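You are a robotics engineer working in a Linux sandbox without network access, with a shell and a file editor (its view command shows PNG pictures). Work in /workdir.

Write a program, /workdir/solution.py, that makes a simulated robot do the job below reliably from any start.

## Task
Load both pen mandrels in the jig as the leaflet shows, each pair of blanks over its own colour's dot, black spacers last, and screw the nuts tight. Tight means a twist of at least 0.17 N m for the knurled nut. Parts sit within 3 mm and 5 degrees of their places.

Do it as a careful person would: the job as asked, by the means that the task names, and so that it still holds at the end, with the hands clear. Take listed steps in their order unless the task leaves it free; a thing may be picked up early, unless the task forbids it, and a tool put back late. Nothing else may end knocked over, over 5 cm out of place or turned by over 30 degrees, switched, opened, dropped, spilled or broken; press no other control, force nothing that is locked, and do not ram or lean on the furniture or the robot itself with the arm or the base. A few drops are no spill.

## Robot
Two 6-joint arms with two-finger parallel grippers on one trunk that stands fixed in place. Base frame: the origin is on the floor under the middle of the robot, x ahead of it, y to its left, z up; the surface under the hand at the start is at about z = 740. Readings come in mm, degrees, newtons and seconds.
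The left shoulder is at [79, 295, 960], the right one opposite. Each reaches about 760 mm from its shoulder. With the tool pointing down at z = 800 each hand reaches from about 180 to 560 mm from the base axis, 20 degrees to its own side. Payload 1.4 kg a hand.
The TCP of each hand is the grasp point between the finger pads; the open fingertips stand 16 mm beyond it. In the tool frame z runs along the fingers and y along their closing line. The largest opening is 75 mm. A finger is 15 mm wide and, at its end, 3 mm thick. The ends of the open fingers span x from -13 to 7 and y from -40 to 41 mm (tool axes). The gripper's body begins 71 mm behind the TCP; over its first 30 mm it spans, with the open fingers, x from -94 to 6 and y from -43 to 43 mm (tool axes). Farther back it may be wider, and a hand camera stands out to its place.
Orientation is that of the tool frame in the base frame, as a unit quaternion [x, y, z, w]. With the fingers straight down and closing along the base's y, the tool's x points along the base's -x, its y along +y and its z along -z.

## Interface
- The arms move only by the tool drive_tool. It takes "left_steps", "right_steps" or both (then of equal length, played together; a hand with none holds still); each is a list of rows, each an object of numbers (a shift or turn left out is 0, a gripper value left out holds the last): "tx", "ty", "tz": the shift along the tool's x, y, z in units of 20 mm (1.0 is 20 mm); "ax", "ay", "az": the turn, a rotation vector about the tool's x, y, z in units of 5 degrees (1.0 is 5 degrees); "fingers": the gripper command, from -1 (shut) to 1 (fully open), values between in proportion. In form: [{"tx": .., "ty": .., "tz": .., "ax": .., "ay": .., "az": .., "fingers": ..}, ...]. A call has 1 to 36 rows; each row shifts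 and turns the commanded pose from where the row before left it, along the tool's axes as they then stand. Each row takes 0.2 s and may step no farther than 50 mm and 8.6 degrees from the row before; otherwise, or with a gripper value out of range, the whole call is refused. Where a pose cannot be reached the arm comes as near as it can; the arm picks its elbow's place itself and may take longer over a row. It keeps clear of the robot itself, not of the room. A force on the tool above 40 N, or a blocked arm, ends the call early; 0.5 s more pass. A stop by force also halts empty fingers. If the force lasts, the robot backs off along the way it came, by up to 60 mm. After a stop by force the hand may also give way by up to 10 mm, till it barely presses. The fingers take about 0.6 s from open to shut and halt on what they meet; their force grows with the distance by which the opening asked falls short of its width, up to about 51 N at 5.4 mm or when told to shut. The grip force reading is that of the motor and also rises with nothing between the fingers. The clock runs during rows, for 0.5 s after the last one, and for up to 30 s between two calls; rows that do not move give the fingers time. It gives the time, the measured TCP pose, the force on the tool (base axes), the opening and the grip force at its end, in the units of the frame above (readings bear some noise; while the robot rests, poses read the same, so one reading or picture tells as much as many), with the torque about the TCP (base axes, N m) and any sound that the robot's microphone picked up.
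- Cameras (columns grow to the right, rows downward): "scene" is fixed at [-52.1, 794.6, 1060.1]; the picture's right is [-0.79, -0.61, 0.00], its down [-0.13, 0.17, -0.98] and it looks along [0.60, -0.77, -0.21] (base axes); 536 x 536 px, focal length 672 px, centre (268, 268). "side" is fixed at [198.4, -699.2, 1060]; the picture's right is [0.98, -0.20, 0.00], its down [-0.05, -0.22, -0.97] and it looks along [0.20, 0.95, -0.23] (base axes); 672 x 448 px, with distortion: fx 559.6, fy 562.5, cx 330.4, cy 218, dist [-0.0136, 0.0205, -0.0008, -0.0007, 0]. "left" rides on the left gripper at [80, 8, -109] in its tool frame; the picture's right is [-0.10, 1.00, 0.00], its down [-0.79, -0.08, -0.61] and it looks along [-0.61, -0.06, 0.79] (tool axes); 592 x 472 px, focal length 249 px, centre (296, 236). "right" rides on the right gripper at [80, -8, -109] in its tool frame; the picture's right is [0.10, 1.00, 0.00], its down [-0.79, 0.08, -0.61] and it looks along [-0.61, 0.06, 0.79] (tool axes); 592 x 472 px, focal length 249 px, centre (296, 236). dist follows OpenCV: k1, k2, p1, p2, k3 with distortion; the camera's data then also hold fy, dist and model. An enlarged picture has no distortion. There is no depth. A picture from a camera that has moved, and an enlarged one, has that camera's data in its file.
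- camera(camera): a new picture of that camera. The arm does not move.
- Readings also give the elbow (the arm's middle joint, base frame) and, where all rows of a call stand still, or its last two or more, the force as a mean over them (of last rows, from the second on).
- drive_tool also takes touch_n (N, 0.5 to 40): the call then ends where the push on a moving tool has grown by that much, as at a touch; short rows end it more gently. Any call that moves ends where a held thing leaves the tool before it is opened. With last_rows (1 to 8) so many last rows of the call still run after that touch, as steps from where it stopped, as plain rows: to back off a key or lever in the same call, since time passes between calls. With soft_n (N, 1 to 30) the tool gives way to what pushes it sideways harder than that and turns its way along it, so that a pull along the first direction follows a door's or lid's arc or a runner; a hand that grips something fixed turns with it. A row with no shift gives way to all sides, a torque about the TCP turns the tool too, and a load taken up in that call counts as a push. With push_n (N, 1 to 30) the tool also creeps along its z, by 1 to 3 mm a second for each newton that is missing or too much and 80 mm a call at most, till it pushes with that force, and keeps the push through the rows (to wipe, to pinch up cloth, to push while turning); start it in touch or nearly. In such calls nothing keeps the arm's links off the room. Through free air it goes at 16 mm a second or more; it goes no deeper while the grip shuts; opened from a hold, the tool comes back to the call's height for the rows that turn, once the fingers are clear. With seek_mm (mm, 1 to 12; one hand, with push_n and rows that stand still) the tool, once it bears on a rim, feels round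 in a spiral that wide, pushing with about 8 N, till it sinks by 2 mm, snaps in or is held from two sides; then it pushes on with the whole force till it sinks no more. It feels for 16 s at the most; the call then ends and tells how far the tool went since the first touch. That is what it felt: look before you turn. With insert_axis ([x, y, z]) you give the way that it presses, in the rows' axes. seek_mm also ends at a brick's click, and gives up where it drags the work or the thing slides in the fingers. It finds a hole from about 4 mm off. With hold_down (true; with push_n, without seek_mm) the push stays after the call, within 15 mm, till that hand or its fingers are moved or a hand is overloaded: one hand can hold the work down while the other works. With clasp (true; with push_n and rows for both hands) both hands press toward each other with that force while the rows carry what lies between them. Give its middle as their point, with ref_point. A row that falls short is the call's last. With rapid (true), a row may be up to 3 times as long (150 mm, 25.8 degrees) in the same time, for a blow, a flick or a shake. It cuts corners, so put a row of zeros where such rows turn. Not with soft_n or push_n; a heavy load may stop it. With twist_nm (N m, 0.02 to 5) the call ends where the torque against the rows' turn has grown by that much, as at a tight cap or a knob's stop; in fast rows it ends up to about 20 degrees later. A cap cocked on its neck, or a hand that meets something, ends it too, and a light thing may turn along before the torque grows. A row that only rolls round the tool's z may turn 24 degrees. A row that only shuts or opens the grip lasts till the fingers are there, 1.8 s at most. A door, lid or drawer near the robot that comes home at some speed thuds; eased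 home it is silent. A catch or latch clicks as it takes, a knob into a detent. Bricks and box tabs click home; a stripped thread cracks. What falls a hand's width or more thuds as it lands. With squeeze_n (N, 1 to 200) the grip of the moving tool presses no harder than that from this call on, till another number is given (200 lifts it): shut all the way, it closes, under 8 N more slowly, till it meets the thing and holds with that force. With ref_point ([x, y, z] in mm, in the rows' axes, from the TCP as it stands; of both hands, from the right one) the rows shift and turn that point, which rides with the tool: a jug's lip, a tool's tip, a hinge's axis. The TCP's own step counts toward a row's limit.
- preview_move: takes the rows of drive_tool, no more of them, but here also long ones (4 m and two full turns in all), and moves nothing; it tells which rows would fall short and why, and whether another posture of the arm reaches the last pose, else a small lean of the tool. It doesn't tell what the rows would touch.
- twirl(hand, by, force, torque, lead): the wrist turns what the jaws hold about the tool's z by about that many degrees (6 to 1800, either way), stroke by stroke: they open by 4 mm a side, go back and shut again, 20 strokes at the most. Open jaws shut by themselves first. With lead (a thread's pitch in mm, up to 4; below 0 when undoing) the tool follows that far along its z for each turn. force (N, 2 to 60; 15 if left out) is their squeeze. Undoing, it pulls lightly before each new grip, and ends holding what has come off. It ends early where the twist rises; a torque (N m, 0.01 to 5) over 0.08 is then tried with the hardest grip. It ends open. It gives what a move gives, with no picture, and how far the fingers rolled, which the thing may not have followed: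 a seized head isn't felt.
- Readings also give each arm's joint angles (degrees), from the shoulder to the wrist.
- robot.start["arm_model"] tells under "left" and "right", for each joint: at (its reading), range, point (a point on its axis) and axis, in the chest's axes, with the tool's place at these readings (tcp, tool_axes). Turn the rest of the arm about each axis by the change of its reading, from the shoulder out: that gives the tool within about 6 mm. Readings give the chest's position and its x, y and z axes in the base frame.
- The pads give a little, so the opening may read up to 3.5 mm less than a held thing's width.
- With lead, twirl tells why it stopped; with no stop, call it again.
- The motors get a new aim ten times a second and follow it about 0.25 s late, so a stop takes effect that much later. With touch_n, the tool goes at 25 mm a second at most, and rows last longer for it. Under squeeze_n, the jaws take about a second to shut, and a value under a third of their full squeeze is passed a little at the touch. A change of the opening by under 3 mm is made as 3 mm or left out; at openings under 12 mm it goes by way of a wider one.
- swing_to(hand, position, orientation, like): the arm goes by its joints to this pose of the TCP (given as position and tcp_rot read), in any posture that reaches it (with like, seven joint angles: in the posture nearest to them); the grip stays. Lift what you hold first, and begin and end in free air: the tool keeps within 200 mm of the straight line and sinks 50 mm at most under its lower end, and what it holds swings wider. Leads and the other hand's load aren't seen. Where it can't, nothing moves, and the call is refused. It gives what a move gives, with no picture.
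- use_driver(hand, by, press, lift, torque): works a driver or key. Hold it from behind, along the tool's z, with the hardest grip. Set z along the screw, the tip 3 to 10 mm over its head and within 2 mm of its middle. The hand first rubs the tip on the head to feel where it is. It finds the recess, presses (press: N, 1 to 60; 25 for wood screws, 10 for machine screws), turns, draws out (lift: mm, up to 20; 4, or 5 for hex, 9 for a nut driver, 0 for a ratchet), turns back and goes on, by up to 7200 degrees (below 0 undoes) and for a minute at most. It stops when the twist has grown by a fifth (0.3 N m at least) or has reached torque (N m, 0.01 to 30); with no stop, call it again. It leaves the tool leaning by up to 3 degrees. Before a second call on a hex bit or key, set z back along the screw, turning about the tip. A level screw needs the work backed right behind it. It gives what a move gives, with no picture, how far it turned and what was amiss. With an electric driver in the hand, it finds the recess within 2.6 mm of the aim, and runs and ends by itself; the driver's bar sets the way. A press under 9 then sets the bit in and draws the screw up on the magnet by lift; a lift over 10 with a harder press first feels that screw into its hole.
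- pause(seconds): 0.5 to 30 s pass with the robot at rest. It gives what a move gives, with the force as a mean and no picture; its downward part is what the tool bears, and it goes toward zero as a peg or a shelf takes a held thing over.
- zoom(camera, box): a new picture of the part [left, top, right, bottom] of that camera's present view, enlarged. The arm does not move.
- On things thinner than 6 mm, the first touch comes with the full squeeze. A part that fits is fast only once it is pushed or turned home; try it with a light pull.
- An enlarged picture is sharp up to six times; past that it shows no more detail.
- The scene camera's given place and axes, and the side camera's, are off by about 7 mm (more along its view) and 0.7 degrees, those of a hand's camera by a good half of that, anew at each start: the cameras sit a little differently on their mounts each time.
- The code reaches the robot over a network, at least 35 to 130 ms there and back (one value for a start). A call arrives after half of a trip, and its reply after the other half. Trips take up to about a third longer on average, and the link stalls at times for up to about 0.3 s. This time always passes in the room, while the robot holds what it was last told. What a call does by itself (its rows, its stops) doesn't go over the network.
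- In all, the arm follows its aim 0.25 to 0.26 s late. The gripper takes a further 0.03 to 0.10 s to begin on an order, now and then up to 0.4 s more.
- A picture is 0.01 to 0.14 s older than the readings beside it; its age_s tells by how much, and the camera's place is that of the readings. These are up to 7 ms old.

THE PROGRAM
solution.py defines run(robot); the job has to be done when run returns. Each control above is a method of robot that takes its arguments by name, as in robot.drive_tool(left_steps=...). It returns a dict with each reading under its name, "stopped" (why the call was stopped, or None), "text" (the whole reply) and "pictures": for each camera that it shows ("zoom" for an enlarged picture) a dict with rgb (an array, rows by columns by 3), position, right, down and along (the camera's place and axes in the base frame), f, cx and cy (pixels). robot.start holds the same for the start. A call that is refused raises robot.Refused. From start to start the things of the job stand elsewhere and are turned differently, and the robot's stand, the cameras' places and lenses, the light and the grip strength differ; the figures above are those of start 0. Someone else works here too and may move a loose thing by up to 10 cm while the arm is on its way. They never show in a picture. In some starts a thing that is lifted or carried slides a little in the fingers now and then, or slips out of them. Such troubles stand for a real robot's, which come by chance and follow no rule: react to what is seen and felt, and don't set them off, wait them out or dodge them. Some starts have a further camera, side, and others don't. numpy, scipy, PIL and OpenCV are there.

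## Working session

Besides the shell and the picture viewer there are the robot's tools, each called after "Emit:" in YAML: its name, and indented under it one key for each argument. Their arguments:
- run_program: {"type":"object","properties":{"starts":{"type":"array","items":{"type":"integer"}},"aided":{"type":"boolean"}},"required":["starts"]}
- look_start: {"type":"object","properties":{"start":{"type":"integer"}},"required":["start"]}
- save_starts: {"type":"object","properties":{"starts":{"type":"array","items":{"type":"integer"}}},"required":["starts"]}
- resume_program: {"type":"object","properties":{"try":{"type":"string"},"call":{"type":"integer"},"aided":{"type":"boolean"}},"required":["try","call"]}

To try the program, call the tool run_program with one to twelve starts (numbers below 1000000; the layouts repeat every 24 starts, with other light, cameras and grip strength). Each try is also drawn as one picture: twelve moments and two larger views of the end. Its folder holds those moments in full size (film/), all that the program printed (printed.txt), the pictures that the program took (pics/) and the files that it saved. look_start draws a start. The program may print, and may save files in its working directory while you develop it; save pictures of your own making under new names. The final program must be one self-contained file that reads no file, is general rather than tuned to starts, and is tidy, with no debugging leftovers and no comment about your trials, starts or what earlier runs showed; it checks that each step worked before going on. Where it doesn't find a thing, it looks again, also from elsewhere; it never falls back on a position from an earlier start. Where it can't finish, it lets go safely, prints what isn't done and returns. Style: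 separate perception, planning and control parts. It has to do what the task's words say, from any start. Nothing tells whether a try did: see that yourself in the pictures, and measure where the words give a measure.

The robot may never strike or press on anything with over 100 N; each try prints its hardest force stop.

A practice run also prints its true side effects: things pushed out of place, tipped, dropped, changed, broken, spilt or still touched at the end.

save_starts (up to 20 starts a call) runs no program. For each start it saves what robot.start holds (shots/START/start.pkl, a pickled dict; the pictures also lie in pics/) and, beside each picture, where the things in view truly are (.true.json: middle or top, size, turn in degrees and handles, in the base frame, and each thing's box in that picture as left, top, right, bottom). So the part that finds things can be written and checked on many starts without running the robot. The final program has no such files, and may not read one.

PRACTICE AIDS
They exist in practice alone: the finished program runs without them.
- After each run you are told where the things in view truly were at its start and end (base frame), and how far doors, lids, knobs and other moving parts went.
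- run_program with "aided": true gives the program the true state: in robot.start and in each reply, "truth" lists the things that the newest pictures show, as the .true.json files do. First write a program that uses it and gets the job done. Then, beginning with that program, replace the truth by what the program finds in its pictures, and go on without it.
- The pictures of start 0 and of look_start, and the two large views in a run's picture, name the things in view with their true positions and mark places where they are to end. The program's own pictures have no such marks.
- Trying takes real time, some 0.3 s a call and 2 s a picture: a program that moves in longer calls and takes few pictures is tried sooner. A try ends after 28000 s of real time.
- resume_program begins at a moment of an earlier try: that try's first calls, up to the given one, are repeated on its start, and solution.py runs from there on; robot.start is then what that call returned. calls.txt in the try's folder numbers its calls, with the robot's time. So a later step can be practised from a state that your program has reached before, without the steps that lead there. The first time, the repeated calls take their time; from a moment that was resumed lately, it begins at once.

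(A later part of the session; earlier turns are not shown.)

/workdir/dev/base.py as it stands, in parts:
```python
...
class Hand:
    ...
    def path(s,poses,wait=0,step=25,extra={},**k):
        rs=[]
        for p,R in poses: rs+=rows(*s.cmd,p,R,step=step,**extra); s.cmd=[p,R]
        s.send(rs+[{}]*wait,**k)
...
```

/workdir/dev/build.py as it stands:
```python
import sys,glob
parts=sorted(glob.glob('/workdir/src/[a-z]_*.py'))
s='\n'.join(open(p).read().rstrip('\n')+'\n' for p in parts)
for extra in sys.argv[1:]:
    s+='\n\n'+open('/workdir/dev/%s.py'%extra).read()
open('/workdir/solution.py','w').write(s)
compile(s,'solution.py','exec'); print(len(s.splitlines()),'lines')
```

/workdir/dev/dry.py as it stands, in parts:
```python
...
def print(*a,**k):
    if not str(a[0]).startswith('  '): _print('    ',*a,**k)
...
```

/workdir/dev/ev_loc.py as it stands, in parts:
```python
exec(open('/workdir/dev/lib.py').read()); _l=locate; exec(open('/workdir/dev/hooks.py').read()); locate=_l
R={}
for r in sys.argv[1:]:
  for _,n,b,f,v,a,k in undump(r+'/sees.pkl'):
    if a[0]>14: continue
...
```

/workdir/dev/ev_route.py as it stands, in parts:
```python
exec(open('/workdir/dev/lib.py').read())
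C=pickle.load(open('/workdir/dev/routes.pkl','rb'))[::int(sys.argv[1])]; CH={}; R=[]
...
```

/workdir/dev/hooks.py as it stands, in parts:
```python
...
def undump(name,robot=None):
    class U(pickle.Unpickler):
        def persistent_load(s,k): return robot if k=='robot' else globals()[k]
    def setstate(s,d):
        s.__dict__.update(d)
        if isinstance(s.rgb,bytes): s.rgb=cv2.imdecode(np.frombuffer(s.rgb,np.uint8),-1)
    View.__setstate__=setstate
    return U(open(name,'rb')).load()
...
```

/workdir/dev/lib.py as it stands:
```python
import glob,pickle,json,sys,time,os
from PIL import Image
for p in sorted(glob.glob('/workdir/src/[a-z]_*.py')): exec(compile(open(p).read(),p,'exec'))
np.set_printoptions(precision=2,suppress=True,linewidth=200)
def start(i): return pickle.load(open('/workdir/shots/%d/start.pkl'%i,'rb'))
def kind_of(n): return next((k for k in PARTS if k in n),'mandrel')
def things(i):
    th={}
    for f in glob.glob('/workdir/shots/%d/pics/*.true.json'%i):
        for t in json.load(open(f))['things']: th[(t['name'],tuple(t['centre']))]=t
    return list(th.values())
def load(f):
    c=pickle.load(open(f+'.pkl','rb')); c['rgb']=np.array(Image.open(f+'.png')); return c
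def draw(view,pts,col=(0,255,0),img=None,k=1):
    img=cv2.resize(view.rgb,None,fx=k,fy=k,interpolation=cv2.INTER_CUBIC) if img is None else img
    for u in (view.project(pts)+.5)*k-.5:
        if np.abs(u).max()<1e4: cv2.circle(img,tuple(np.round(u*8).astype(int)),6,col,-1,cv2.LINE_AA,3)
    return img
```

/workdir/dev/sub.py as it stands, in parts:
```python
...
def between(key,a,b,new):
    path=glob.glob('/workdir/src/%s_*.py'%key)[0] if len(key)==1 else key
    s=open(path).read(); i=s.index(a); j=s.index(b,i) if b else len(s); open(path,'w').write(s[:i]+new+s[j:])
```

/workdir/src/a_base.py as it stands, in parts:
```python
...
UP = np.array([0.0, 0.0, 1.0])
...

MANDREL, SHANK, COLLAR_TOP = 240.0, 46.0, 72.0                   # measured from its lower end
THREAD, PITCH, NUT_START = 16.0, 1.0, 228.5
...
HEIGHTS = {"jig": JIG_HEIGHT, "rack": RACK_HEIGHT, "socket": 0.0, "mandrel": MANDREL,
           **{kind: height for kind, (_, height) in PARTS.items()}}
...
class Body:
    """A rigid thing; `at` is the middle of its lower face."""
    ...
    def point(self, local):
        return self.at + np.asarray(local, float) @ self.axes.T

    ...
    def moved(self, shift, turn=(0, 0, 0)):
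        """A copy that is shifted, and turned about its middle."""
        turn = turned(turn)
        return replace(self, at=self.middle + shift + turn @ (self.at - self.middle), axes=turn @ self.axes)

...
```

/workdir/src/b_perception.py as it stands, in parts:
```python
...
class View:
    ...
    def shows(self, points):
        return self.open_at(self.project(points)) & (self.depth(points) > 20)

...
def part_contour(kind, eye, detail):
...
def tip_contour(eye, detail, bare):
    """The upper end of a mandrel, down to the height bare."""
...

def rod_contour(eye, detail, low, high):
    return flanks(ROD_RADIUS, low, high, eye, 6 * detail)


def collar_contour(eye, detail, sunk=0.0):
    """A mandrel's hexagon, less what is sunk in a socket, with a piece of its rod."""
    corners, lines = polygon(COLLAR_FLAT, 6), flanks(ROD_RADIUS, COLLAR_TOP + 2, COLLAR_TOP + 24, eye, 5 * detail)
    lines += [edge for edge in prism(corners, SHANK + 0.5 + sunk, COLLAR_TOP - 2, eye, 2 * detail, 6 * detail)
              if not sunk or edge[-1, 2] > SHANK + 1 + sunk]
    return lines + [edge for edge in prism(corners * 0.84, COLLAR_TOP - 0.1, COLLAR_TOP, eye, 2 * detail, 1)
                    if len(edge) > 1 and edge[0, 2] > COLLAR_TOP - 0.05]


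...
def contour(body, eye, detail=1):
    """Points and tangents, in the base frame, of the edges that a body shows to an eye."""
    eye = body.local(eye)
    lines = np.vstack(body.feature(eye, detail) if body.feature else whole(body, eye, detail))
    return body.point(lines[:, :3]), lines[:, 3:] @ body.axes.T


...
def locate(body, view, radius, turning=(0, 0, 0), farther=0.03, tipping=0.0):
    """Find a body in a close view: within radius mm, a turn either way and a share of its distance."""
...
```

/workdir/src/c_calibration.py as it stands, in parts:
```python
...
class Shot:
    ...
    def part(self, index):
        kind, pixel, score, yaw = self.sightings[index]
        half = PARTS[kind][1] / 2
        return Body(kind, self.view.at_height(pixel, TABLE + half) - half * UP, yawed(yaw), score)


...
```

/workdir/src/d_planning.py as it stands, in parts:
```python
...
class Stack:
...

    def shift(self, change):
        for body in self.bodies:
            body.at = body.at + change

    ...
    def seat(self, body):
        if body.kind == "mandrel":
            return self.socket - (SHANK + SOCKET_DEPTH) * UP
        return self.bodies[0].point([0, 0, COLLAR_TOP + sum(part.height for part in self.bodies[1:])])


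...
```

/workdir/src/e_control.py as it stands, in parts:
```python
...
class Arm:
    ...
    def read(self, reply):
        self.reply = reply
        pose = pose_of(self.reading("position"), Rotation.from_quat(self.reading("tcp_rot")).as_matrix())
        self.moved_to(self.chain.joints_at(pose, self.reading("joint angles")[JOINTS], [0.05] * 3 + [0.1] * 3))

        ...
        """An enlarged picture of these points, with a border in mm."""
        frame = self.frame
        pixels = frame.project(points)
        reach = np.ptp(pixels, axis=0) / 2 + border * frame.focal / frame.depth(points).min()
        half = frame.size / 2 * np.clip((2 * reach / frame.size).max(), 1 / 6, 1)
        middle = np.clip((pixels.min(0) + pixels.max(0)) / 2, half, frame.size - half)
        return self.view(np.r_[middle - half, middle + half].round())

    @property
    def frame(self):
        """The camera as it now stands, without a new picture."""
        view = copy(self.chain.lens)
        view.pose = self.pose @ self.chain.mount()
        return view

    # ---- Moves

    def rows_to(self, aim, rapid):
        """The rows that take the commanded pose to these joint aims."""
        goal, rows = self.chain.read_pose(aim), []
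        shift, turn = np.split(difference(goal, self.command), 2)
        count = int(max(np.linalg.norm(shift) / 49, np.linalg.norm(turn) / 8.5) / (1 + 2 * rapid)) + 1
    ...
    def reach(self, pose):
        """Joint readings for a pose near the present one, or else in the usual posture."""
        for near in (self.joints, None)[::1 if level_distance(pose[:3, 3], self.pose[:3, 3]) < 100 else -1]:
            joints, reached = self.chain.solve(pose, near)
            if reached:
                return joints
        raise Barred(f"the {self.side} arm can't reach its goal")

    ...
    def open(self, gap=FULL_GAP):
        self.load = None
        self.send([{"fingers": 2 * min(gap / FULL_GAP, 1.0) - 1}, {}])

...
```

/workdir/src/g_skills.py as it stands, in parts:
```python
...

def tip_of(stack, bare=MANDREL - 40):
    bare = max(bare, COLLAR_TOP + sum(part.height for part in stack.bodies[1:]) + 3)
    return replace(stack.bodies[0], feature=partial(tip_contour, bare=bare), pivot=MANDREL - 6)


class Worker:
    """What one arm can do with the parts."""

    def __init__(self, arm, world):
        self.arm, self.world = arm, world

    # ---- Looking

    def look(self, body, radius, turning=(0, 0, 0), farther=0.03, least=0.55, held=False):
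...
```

View /tmp/a.png

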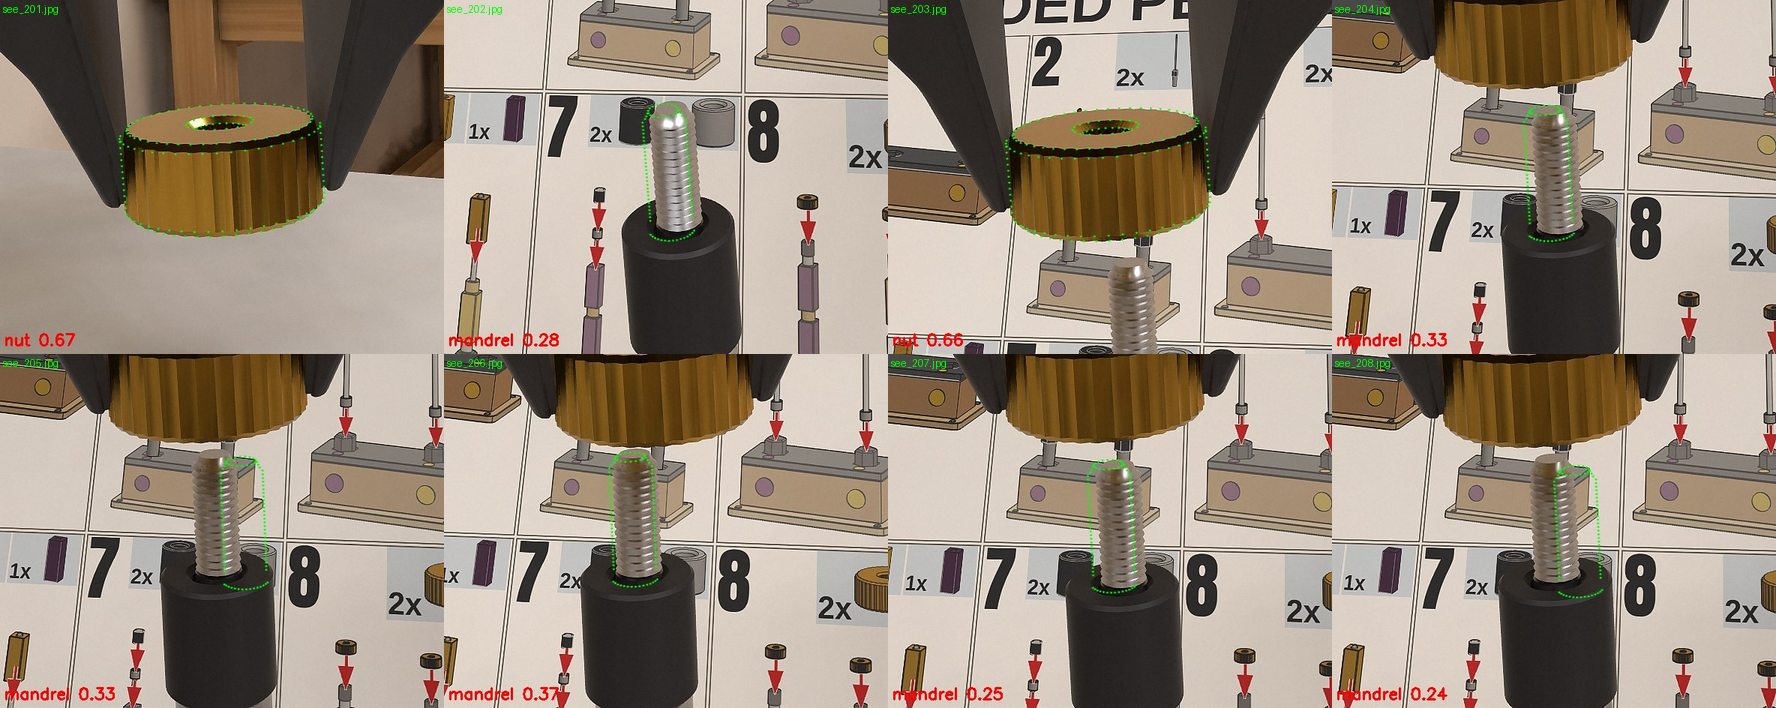

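```bash
cd /workdir; cat > dev/ev_tip2.py <<'E'
exec(open('/workdir/dev/lib.py').read()); _l=locate; exec(open('/workdir/dev/hooks.py').read()); locate=_l
from collections import Counter as Cn
def with_part(eye,detail,bare,kind,low):
    lines=tip_contour(eye,detail,bare); off=np.array([0,0,low,0,0,0])
    return lines+[l+off for l in part_contour(kind,eye-off[:3],detail)[:2+(4 if detail>2 else 2)]]
for r in sys.argv[1:]:
  L=[l for l in undump(r+'/sees.pkl') if l[2].kind=='mandrel' and l[2].pivot==234]
  s=np.array([l[3].score for l in L]); print(r,len(L),'n<.5',(s<.5).sum(),[(l[1],round(l[3].score,2),round(l[2].feature.keywords['bare'])) for l in L if l[3].score<.5])
  for _,n,b,f,v,a,k in L:
    if f.score<.5:
        side=v.axes[:,0]; best=max((locate(b.moved(d*side),v,1.0,*a[1:]) for d in np.arange(-a[0],a[0]+.1,1.5)),key=lambda g:g.score)
        o='   %d found %.2f global %.2f off %s'%(n,f.score,best.score,((best.middle-f.middle)@v.axes).round(1))
        if 220<b.feature.keywords['bare']<230:
            g=locate(replace(b,feature=partial(with_part,bare=225,kind='spacer',low=207.3)),v,*a); o+=' with spacer %.2f off %s'%(g.score,((g.middle-best.middle)@v.axes).round(1))
        print(o)
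E
python3 dev/ev_tip2.py runs/035_start{1,2,3,5}
```

```text
runs/035_start1 69 n<.5 5 [(145, 0.43, 225), (147, 0.42, 225), (148, 0.43, 225), (162, 0.27, 225), (165, 0.43, 225)]
   145 found 0.43 global 0.43 off [-0.  -0.   0.1] with spacer 0.46 off [0.3 0.1 0.3]
   147 found 0.42 global 0.47 off [ 0.  -0.3  1.5] with spacer 0.39 off [ 0.7 -1.9  6.6]
   148 found 0.43 global 0.27 off [-1.6 -0.1 -0.2] with spacer 0.44 off [ 1.5  0.8 -2.2]
   162 found 0.27 global 0.29 off [-2.3  4.6 -6.3] with spacer 0.56 off [ 0.9 -2.   7.1]
   165 found 0.43 global 0.43 off [-0.  0. -0.] with spacer 0.48 off [-0.2  1.6  6.8]
runs/035_start2 112 n<.5 21 [(145, 0.43, 200), (147, 0.47, 200), (148, 0.39, 200), (149, 0.43, 200), (150, 0.4, 200), (151, 0.29, 240), (179, 0.4, 225), (181, 0.4, 225), (182, 0.41, 225), (183, 0.4, 225), (184, 0.38, 225), (185, 0.38, 225), (186, 0.46, 225), (188, 0.44, 225), (189, 0.36, 225), (190, 0.47, 225), (191, 0.43, 225), (192, 0.43, 225), (205, 0.4, 225), (207, 0.47, 225), (221, 0.42, 225)]
   145 found 0.43 global 0.43 off [ 0.   0.2 -0.6]
   147 found 0.47 global 0.47 off [-0.   0.1 -0.2]
   148 found 0.39 global 0.39 off [ 0.  -0.   0.1]
   149 found 0.43 global 0.43 off [-0.  -0.   0.1]
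   150 found 0.40 global 0.40 off [ 0. -0.  0.]
   151 found 0.29 global 0.42 off [2.8 1.  2.7]
   179 found 0.40 global 0.40 off [-0.  0. -0.] with spacer 0.49 off [ 0.5  0.6 -0.9]
   181 found 0.40 global 0.40 off [ 0.4  1.5 -5.1] with spacer 0.49 off [-0.6 -1.4  5. ]
   182 found 0.41 global 0.42 off [-0.3  2.  -4.2] with spacer 0.51 off [ 0.2 -2.9  8.1]
   183 found 0.40 global 0.40 off [-0.   0.1 -0.4] with spacer 0.50 off [-0.   0.3 -0.9]
   184 found 0.38 global 0.38 off [-0.  0.  0.] with spacer 0.50 off [-0.1  0.2 -0.6]
   185 found 0.38 global 0.38 off [ 0. -0.  0.] with spacer 0.49 off [ 0.  -0.7  3.3]
   186 found 0.46 global 0.46 off [ 0.  -0.1  0.3] with spacer 0.51 off [-0.1 -0.6  2.4]
   188 found 0.44 global 0.45 off [-0.   1.2 -4.8] with spacer 0.48 off [-0.1 -0.2  0.4]
   189 found 0.36 global 0.37 off [ 1.2  1.9 -6.9] with spacer 0.42 off [-1.  -0.9  2.3]
   190 found 0.47 global 0.47 off [ 0.  0. -0.] with spacer 0.46 off [-0.1 -0.7  4. ]
   191 found 0.43 global 0.46 off [ 0.1 -0.8  3.5] with spacer 0.46 off [-0.3  0.9 -4.2]
   192 found 0.43 global 0.43 off [-0. -0. -0.] with spacer 0.43 off [-0.1 -0.1  1.9]
   205 found 0.40 global 0.31 off [-0.2  0.4  4.4] with spacer 0.55 off [-1.  -1.1  4. ]
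   207 found 0.47 global 0.49 off [-0.   0.  -0.1] with spacer 0.50 off [-1.1 -1.5  5.5]
   221 found 0.42 global 0.42 off [ 0. -0.  0.] with spacer 0.53 off [-0.6  2.1 -1.5]
runs/035_start3 96 n<.5 35 [(31, 0.49, 200), (108, 0.49, 200), (158, 0.35, 225), (160, 0.4, 225), (161, 0.41, 225), (162, 0.36, 225), (163, 0.36, 225), (164, 0.38, 225), (165, 0.39, 225), (167, 0.38, 225), (168, 0.38, 225), (169, 0.39, 225), (170, 0.36, 225), (172, 0.39, 225), (173, 0.38, 225), (174, 0.37, 225), (175, 0.32, 225), (177, 0.37, 225), (178, 0.36, 225), (179, 0.39, 225), (181, 0.39, 225), (182, 0.4, 225), (183, 0.37, 225), (184, 0.39, 225), (185, 0.36, 225), (202, 0.28, 225), (204, 0.33, 225), (205, 0.33, 225), (206, 0.37, 225), (207, 0.25, 225), (208, 0.24, 225), (209, 0.27, 225), (211, 0.45, 225), (212, 0.29, 225), (213, 0.26, 225)]
   31 found 0.49 global 0.46 off [-0.   1.9 -3. ]
   108 found 0.49 global 0.50 off [ 0.   0.1 -0.3]
   158 found 0.35 global 0.35 off [ 0.  -0.   0.1] with spacer 0.53 off [ 0.1 -0.2  3.7]
   160 found 0.40 global 0.40 off [ 0. -0.  0.] with spacer 0.56 off [ 0.1 -0.2  1. ]
   161 found 0.41 global 0.41 off [-0.  0. -0.] with spacer 0.53 off [ 0.  -0.2  4.8]
   162 found 0.36 global 0.37 off [-1.7  3.6 -5.8] with spacer 0.57 off [ 0.1 -0.9  4. ]
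   163 found 0.36 global 0.34 off [ 1.6 -3.2  4.4] with spacer 0.54 off [-1.4  2.3 -0.4]
   164 found 0.38 global 0.38 off [ 0.  0. -0.] with spacer 0.54 off [ 0.  -0.3  5.4]
   165 found 0.39 global 0.38 off [-0.1 -0.   0.3] with spacer 0.44 off [ 0.9 -1.4  8.5]
   167 found 0.38 global 0.38 off [ 0.9 -1.5  9.1] with spacer 0.42 off [-0.8  1.8 -6.4]
   168 found 0.38 global 0.38 off [ 0.  -0.5 -1.8] with spacer 0.43 off [0.1 0.2 3.3]
   169 found 0.39 global 0.39 off [ 0. -0. -0.] with spacer 0.42 off [ 0.1 -0.3  1.2]
   170 found 0.36 global 0.36 off [ 0.  -0.   0.1] with spacer 0.38 off [ 0.6 -1.1  2.4]
   172 found 0.39 global 0.39 off [-0.  0. -0.] with spacer 0.41 off [ 0.5 -1.3  3.3]
   173 found 0.38 global 0.42 off [ 0.7 -1.4  3.9] with spacer 0.40 off [-0.3  1.1 -1.3]
   174 found 0.37 global 0.37 off [-0. -0.  0.] with spacer 0.41 off [-0.   0.8  0.6]
   175 found 0.32 global 0.41 off [ 1.6 -0.1  1.7] with spacer 0.41 off [-0.1 -0.2  0.6]
   177 found 0.37 global 0.37 off [-0.   0.  -0.1] with spacer 0.41 off [ 0.5 -0.6  0.3]
   178 found 0.36 global 0.38 off [ 0.6 -0.6  0.4] with spacer 0.41 off [ 0.2 -1.2  6.5]
   179 found 0.39 global 0.39 off [ 0.   0.  -0.1] with spacer 0.43 off [ 0.2 -0.3  4.6]
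   181 found 0.39 global 0.39 off [-0.  0. -0.] with spacer 0.43 off [ 0.1 -0.3  1. ]
   182 found 0.40 global 0.40 off [-0.  0. -0.] with spacer 0.46 off [ 0.5 -1.4  3.4]
   183 found 0.37 global 0.38 off [-0.  -0.1  0.2] with spacer 0.42 off [ 0.4 -0.6  3.8]
   184 found 0.39 global 0.39 off [-0. -0.  0.] with spacer 0.43 off [-0.  -0.2  0.5]
   185 found 0.36 global 0.36 off [-0.  0. -0.] with spacer 0.45 off [ 0.4 -0.8  0.6]
   202 found 0.28 global 0.42 off [-0.6 -2.   7.3] with spacer 0.55 off [ 0.1  0.5 -1.2]
   204 found 0.33 global 0.35 off [-1.9 -1.1 -0.8] with spacer 0.52 off [1.2 0.7 4.7]
   205 found 0.33 global 0.35 off [ 2.8 -0.2 -1.2] with spacer 0.54 off [1.2 1.2 3.2]
   206 found 0.37 global 0.37 off [-0.   0.1 -0.5] with spacer 0.56 off [-0.1  0.5  2.3]
   207 found 0.25 global 0.34 off [-1.9  0.6 -0.7] with spacer 0.49 off [ 1.  -0.3  1.5]
   208 found 0.24 global 0.35 off [ 3.2  1.8 -1.3] with spacer 0.51 off [ 0.2  0.5 -0.1]
   209 found 0.27 global 0.35 off [-1.6  0.2 -1. ] with spacer 0.51 off [0.7 0.2 2.3]
   211 found 0.45 global 0.44 off [ 0.1 -0.4  1.5] with spacer 0.54 off [ 0.9 -0.4  1.9]
   212 found 0.29 global 0.37 off [-2.5  0.8 -1.7] with spacer 0.50 off [ 0.9 -0.2  1.2]
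   213 found 0.26 global 0.34 off [-1.8 -0.6  0.2] with spacer 0.49 off [0.9 0.6 1.4]
runs/035_start5 86 n<.5 8 [(150, 0.5, 200), (179, 0.38, 225), (181, 0.4, 225), (182, 0.4, 225), (183, 0.37, 225), (199, 0.41, 225), (202, 0.4, 225), (203, 0.39, 225)]
   150 found 0.50 global 0.50 off [-0.   0.1 -0.8]
   179 found 0.38 global 0.36 off [-1.   0.8 -1.7] with spacer 0.54 off [ 0.6 -1.2  3.6]
   181 found 0.40 global 0.40 off [-0.   0.  -0.1] with spacer 0.50 off [-1.1  1.6  1.9]
   182 found 0.40 global 0.45 off [-1.5  2.2  0. ] with spacer 0.49 off [ 0.2  0.2 -0.4]
   183 found 0.37 global 0.37 off [-0.5 -0.5  1.6] with spacer 0.49 off [-0.3  3.1 -0.3]
   199 found 0.41 global 0.41 off [-0. -0.  0.] with spacer 0.51 off [ 0.8 -0.4  1.3]
   202 found 0.40 global 0.43 off [-1.6  1.8 -2. ] with spacer 0.55 off [ 1.2 -1.1  7.6]
   203 found 0.39 global 0.47 off [-1.1  3.3 -8.4] with spacer 0.53 off [ 0.5 -2.   7.7]
```

```bash
cd /workdir; cat > /tmp/t.py <<'E'
exec(open('/workdir/dev/lib.py').read()); _l=locate; exec(open('/workdir/dev/hooks.py').read()); locate=_l
for r in sys.argv[1:]:
  L=[l for l in undump(r+'/sees.pkl') if l[2].kind=='mandrel' and l[2].pivot==234 and 220<l[2].feature.keywords['bare']<230]
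  G={}
  for _,n,b,f,v,a,k in L:
    g=locate(Body('spacer',b.point([0,0,207.3])),v,*a); G.setdefault(round(b.at[1]/110+.2),[]).append(np.r_[f.top,g.top,f.score,g.score,v.shows(contour(g,v.eye)[0]).mean()])
  for A in G.values():
    A=np.array(A); print(r[-6:],len(A),'tip sd',A[:,:3].std(0),'spacer sd',A[:,3:6].std(0),'diff',np.median(A[:,:3]-A[:,3:6],0),'scores',A[:,6:].mean(0),A[:,7].min().round(2))
E
python3 /tmp/t.py runs/035_start{1,2,3,5}
```

```text
start1 4 tip sd [0.34 3.1  1.82] spacer sd [0.44 0.7  0.29] diff [ 0.26 -0.64 16.35] scores [0.47 0.55 0.82] 0.53
start1 9 tip sd [1.28 0.88 1.26] spacer sd [0.35 0.52 0.32] diff [-1.25 -0.24 16.5 ] scores [0.58 0.76 0.89] 0.72
start2 12 tip sd [0.7  2.37 1.06] spacer sd [0.46 0.91 0.64] diff [-0.35  1.75 15.48] scores [0.41 0.65 0.84] 0.59
start2 19 tip sd [1.23 0.76 0.87] spacer sd [0.36 0.75 0.67] diff [-1.63 -0.71 16.88] scores [0.66 0.7  0.87] 0.67
start3 23 tip sd [0.45 1.57 0.89] spacer sd [0.33 0.64 0.28] diff [-0.   -3.39 17.58] scores [0.38 0.64 0.88] 0.6
start3 10 tip sd [1.63 1.4  1.02] spacer sd [0.34 0.62 0.31] diff [-1.45  0.39 16.29] scores [0.31 0.71 0.84] 0.68
start5 4 tip sd [0.55 1.23 0.99] spacer sd [0.18 0.43 0.36] diff [-0.79  0.16 15.  ] scores [0.39 0.69 0.89] 0.68
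start5 5 tip sd [1.04 0.84 0.95] spacer sd [0.5  0.52 0.54] diff [ 0.05 -0.92 16.27] scores [0.5  0.74 0.88] 0.71
```

```bash
cd /workdir; cat > /tmp/e.py <<'E'
import sys; sys.path.insert(0,'dev'); from sub import *
sub('a',"MANDREL, SHANK, COLLAR_TOP = 240.0, 46.0, 72.0                   # measured from its lower end","MANDREL, SHANK, COLLAR_TOP, FIRST_SEAT = 240.0, 46.0, 72.0, 73.5   # measured from its lower end")
between('g',"def tip_of(stack","class Worker",'''def tip_of(stack, bare=MANDREL - 40):
    """A mandrel with the piece to aim by: its tip, or the spacer right under it."""
    if stack.needs == "nut":
        low = stack.filled - HEIGHTS["spacer"]
        return replace(stack.bodies[0], feature=partial(raised_contour, kind="spacer", low=low), pivot=low + 8)
    return replace(stack.bodies[0], feature=partial(tip_contour, bare=max(bare, stack.filled + 2)), pivot=MANDREL - 6)


''')
between('b',"def rod_contour(","def collar_contour",'''def raised_contour(eye, detail, kind, low):
    """A part that sits on a mandrel from the height low on."""
    return [edge + np.r_[low * UP, 0, 0, 0] for edge in part_contour(kind, eye - low * UP, detail)]


''')
sub('d',"return self.bodies[0].point([0, 0, COLLAR_TOP + sum(part.height for part in self.bodies[1:])])","return self.bodies[0].point(self.filled * UP)")
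sub('d','''    def shift(self, change):''','''    @property
    def filled(self):
        """How high up the mandrel its parts reach."""
        return FIRST_SEAT + sum(part.height for part in self.bodies[1:])

    def shift(self, change):''')
E
python3 /tmp/e.py; python3 dev/dry.py 0; python3 dev/build.py hooks x_full
```

```text
0 [8, 8] [True, True] calls 510 t 1031 9s
2658 lines
```

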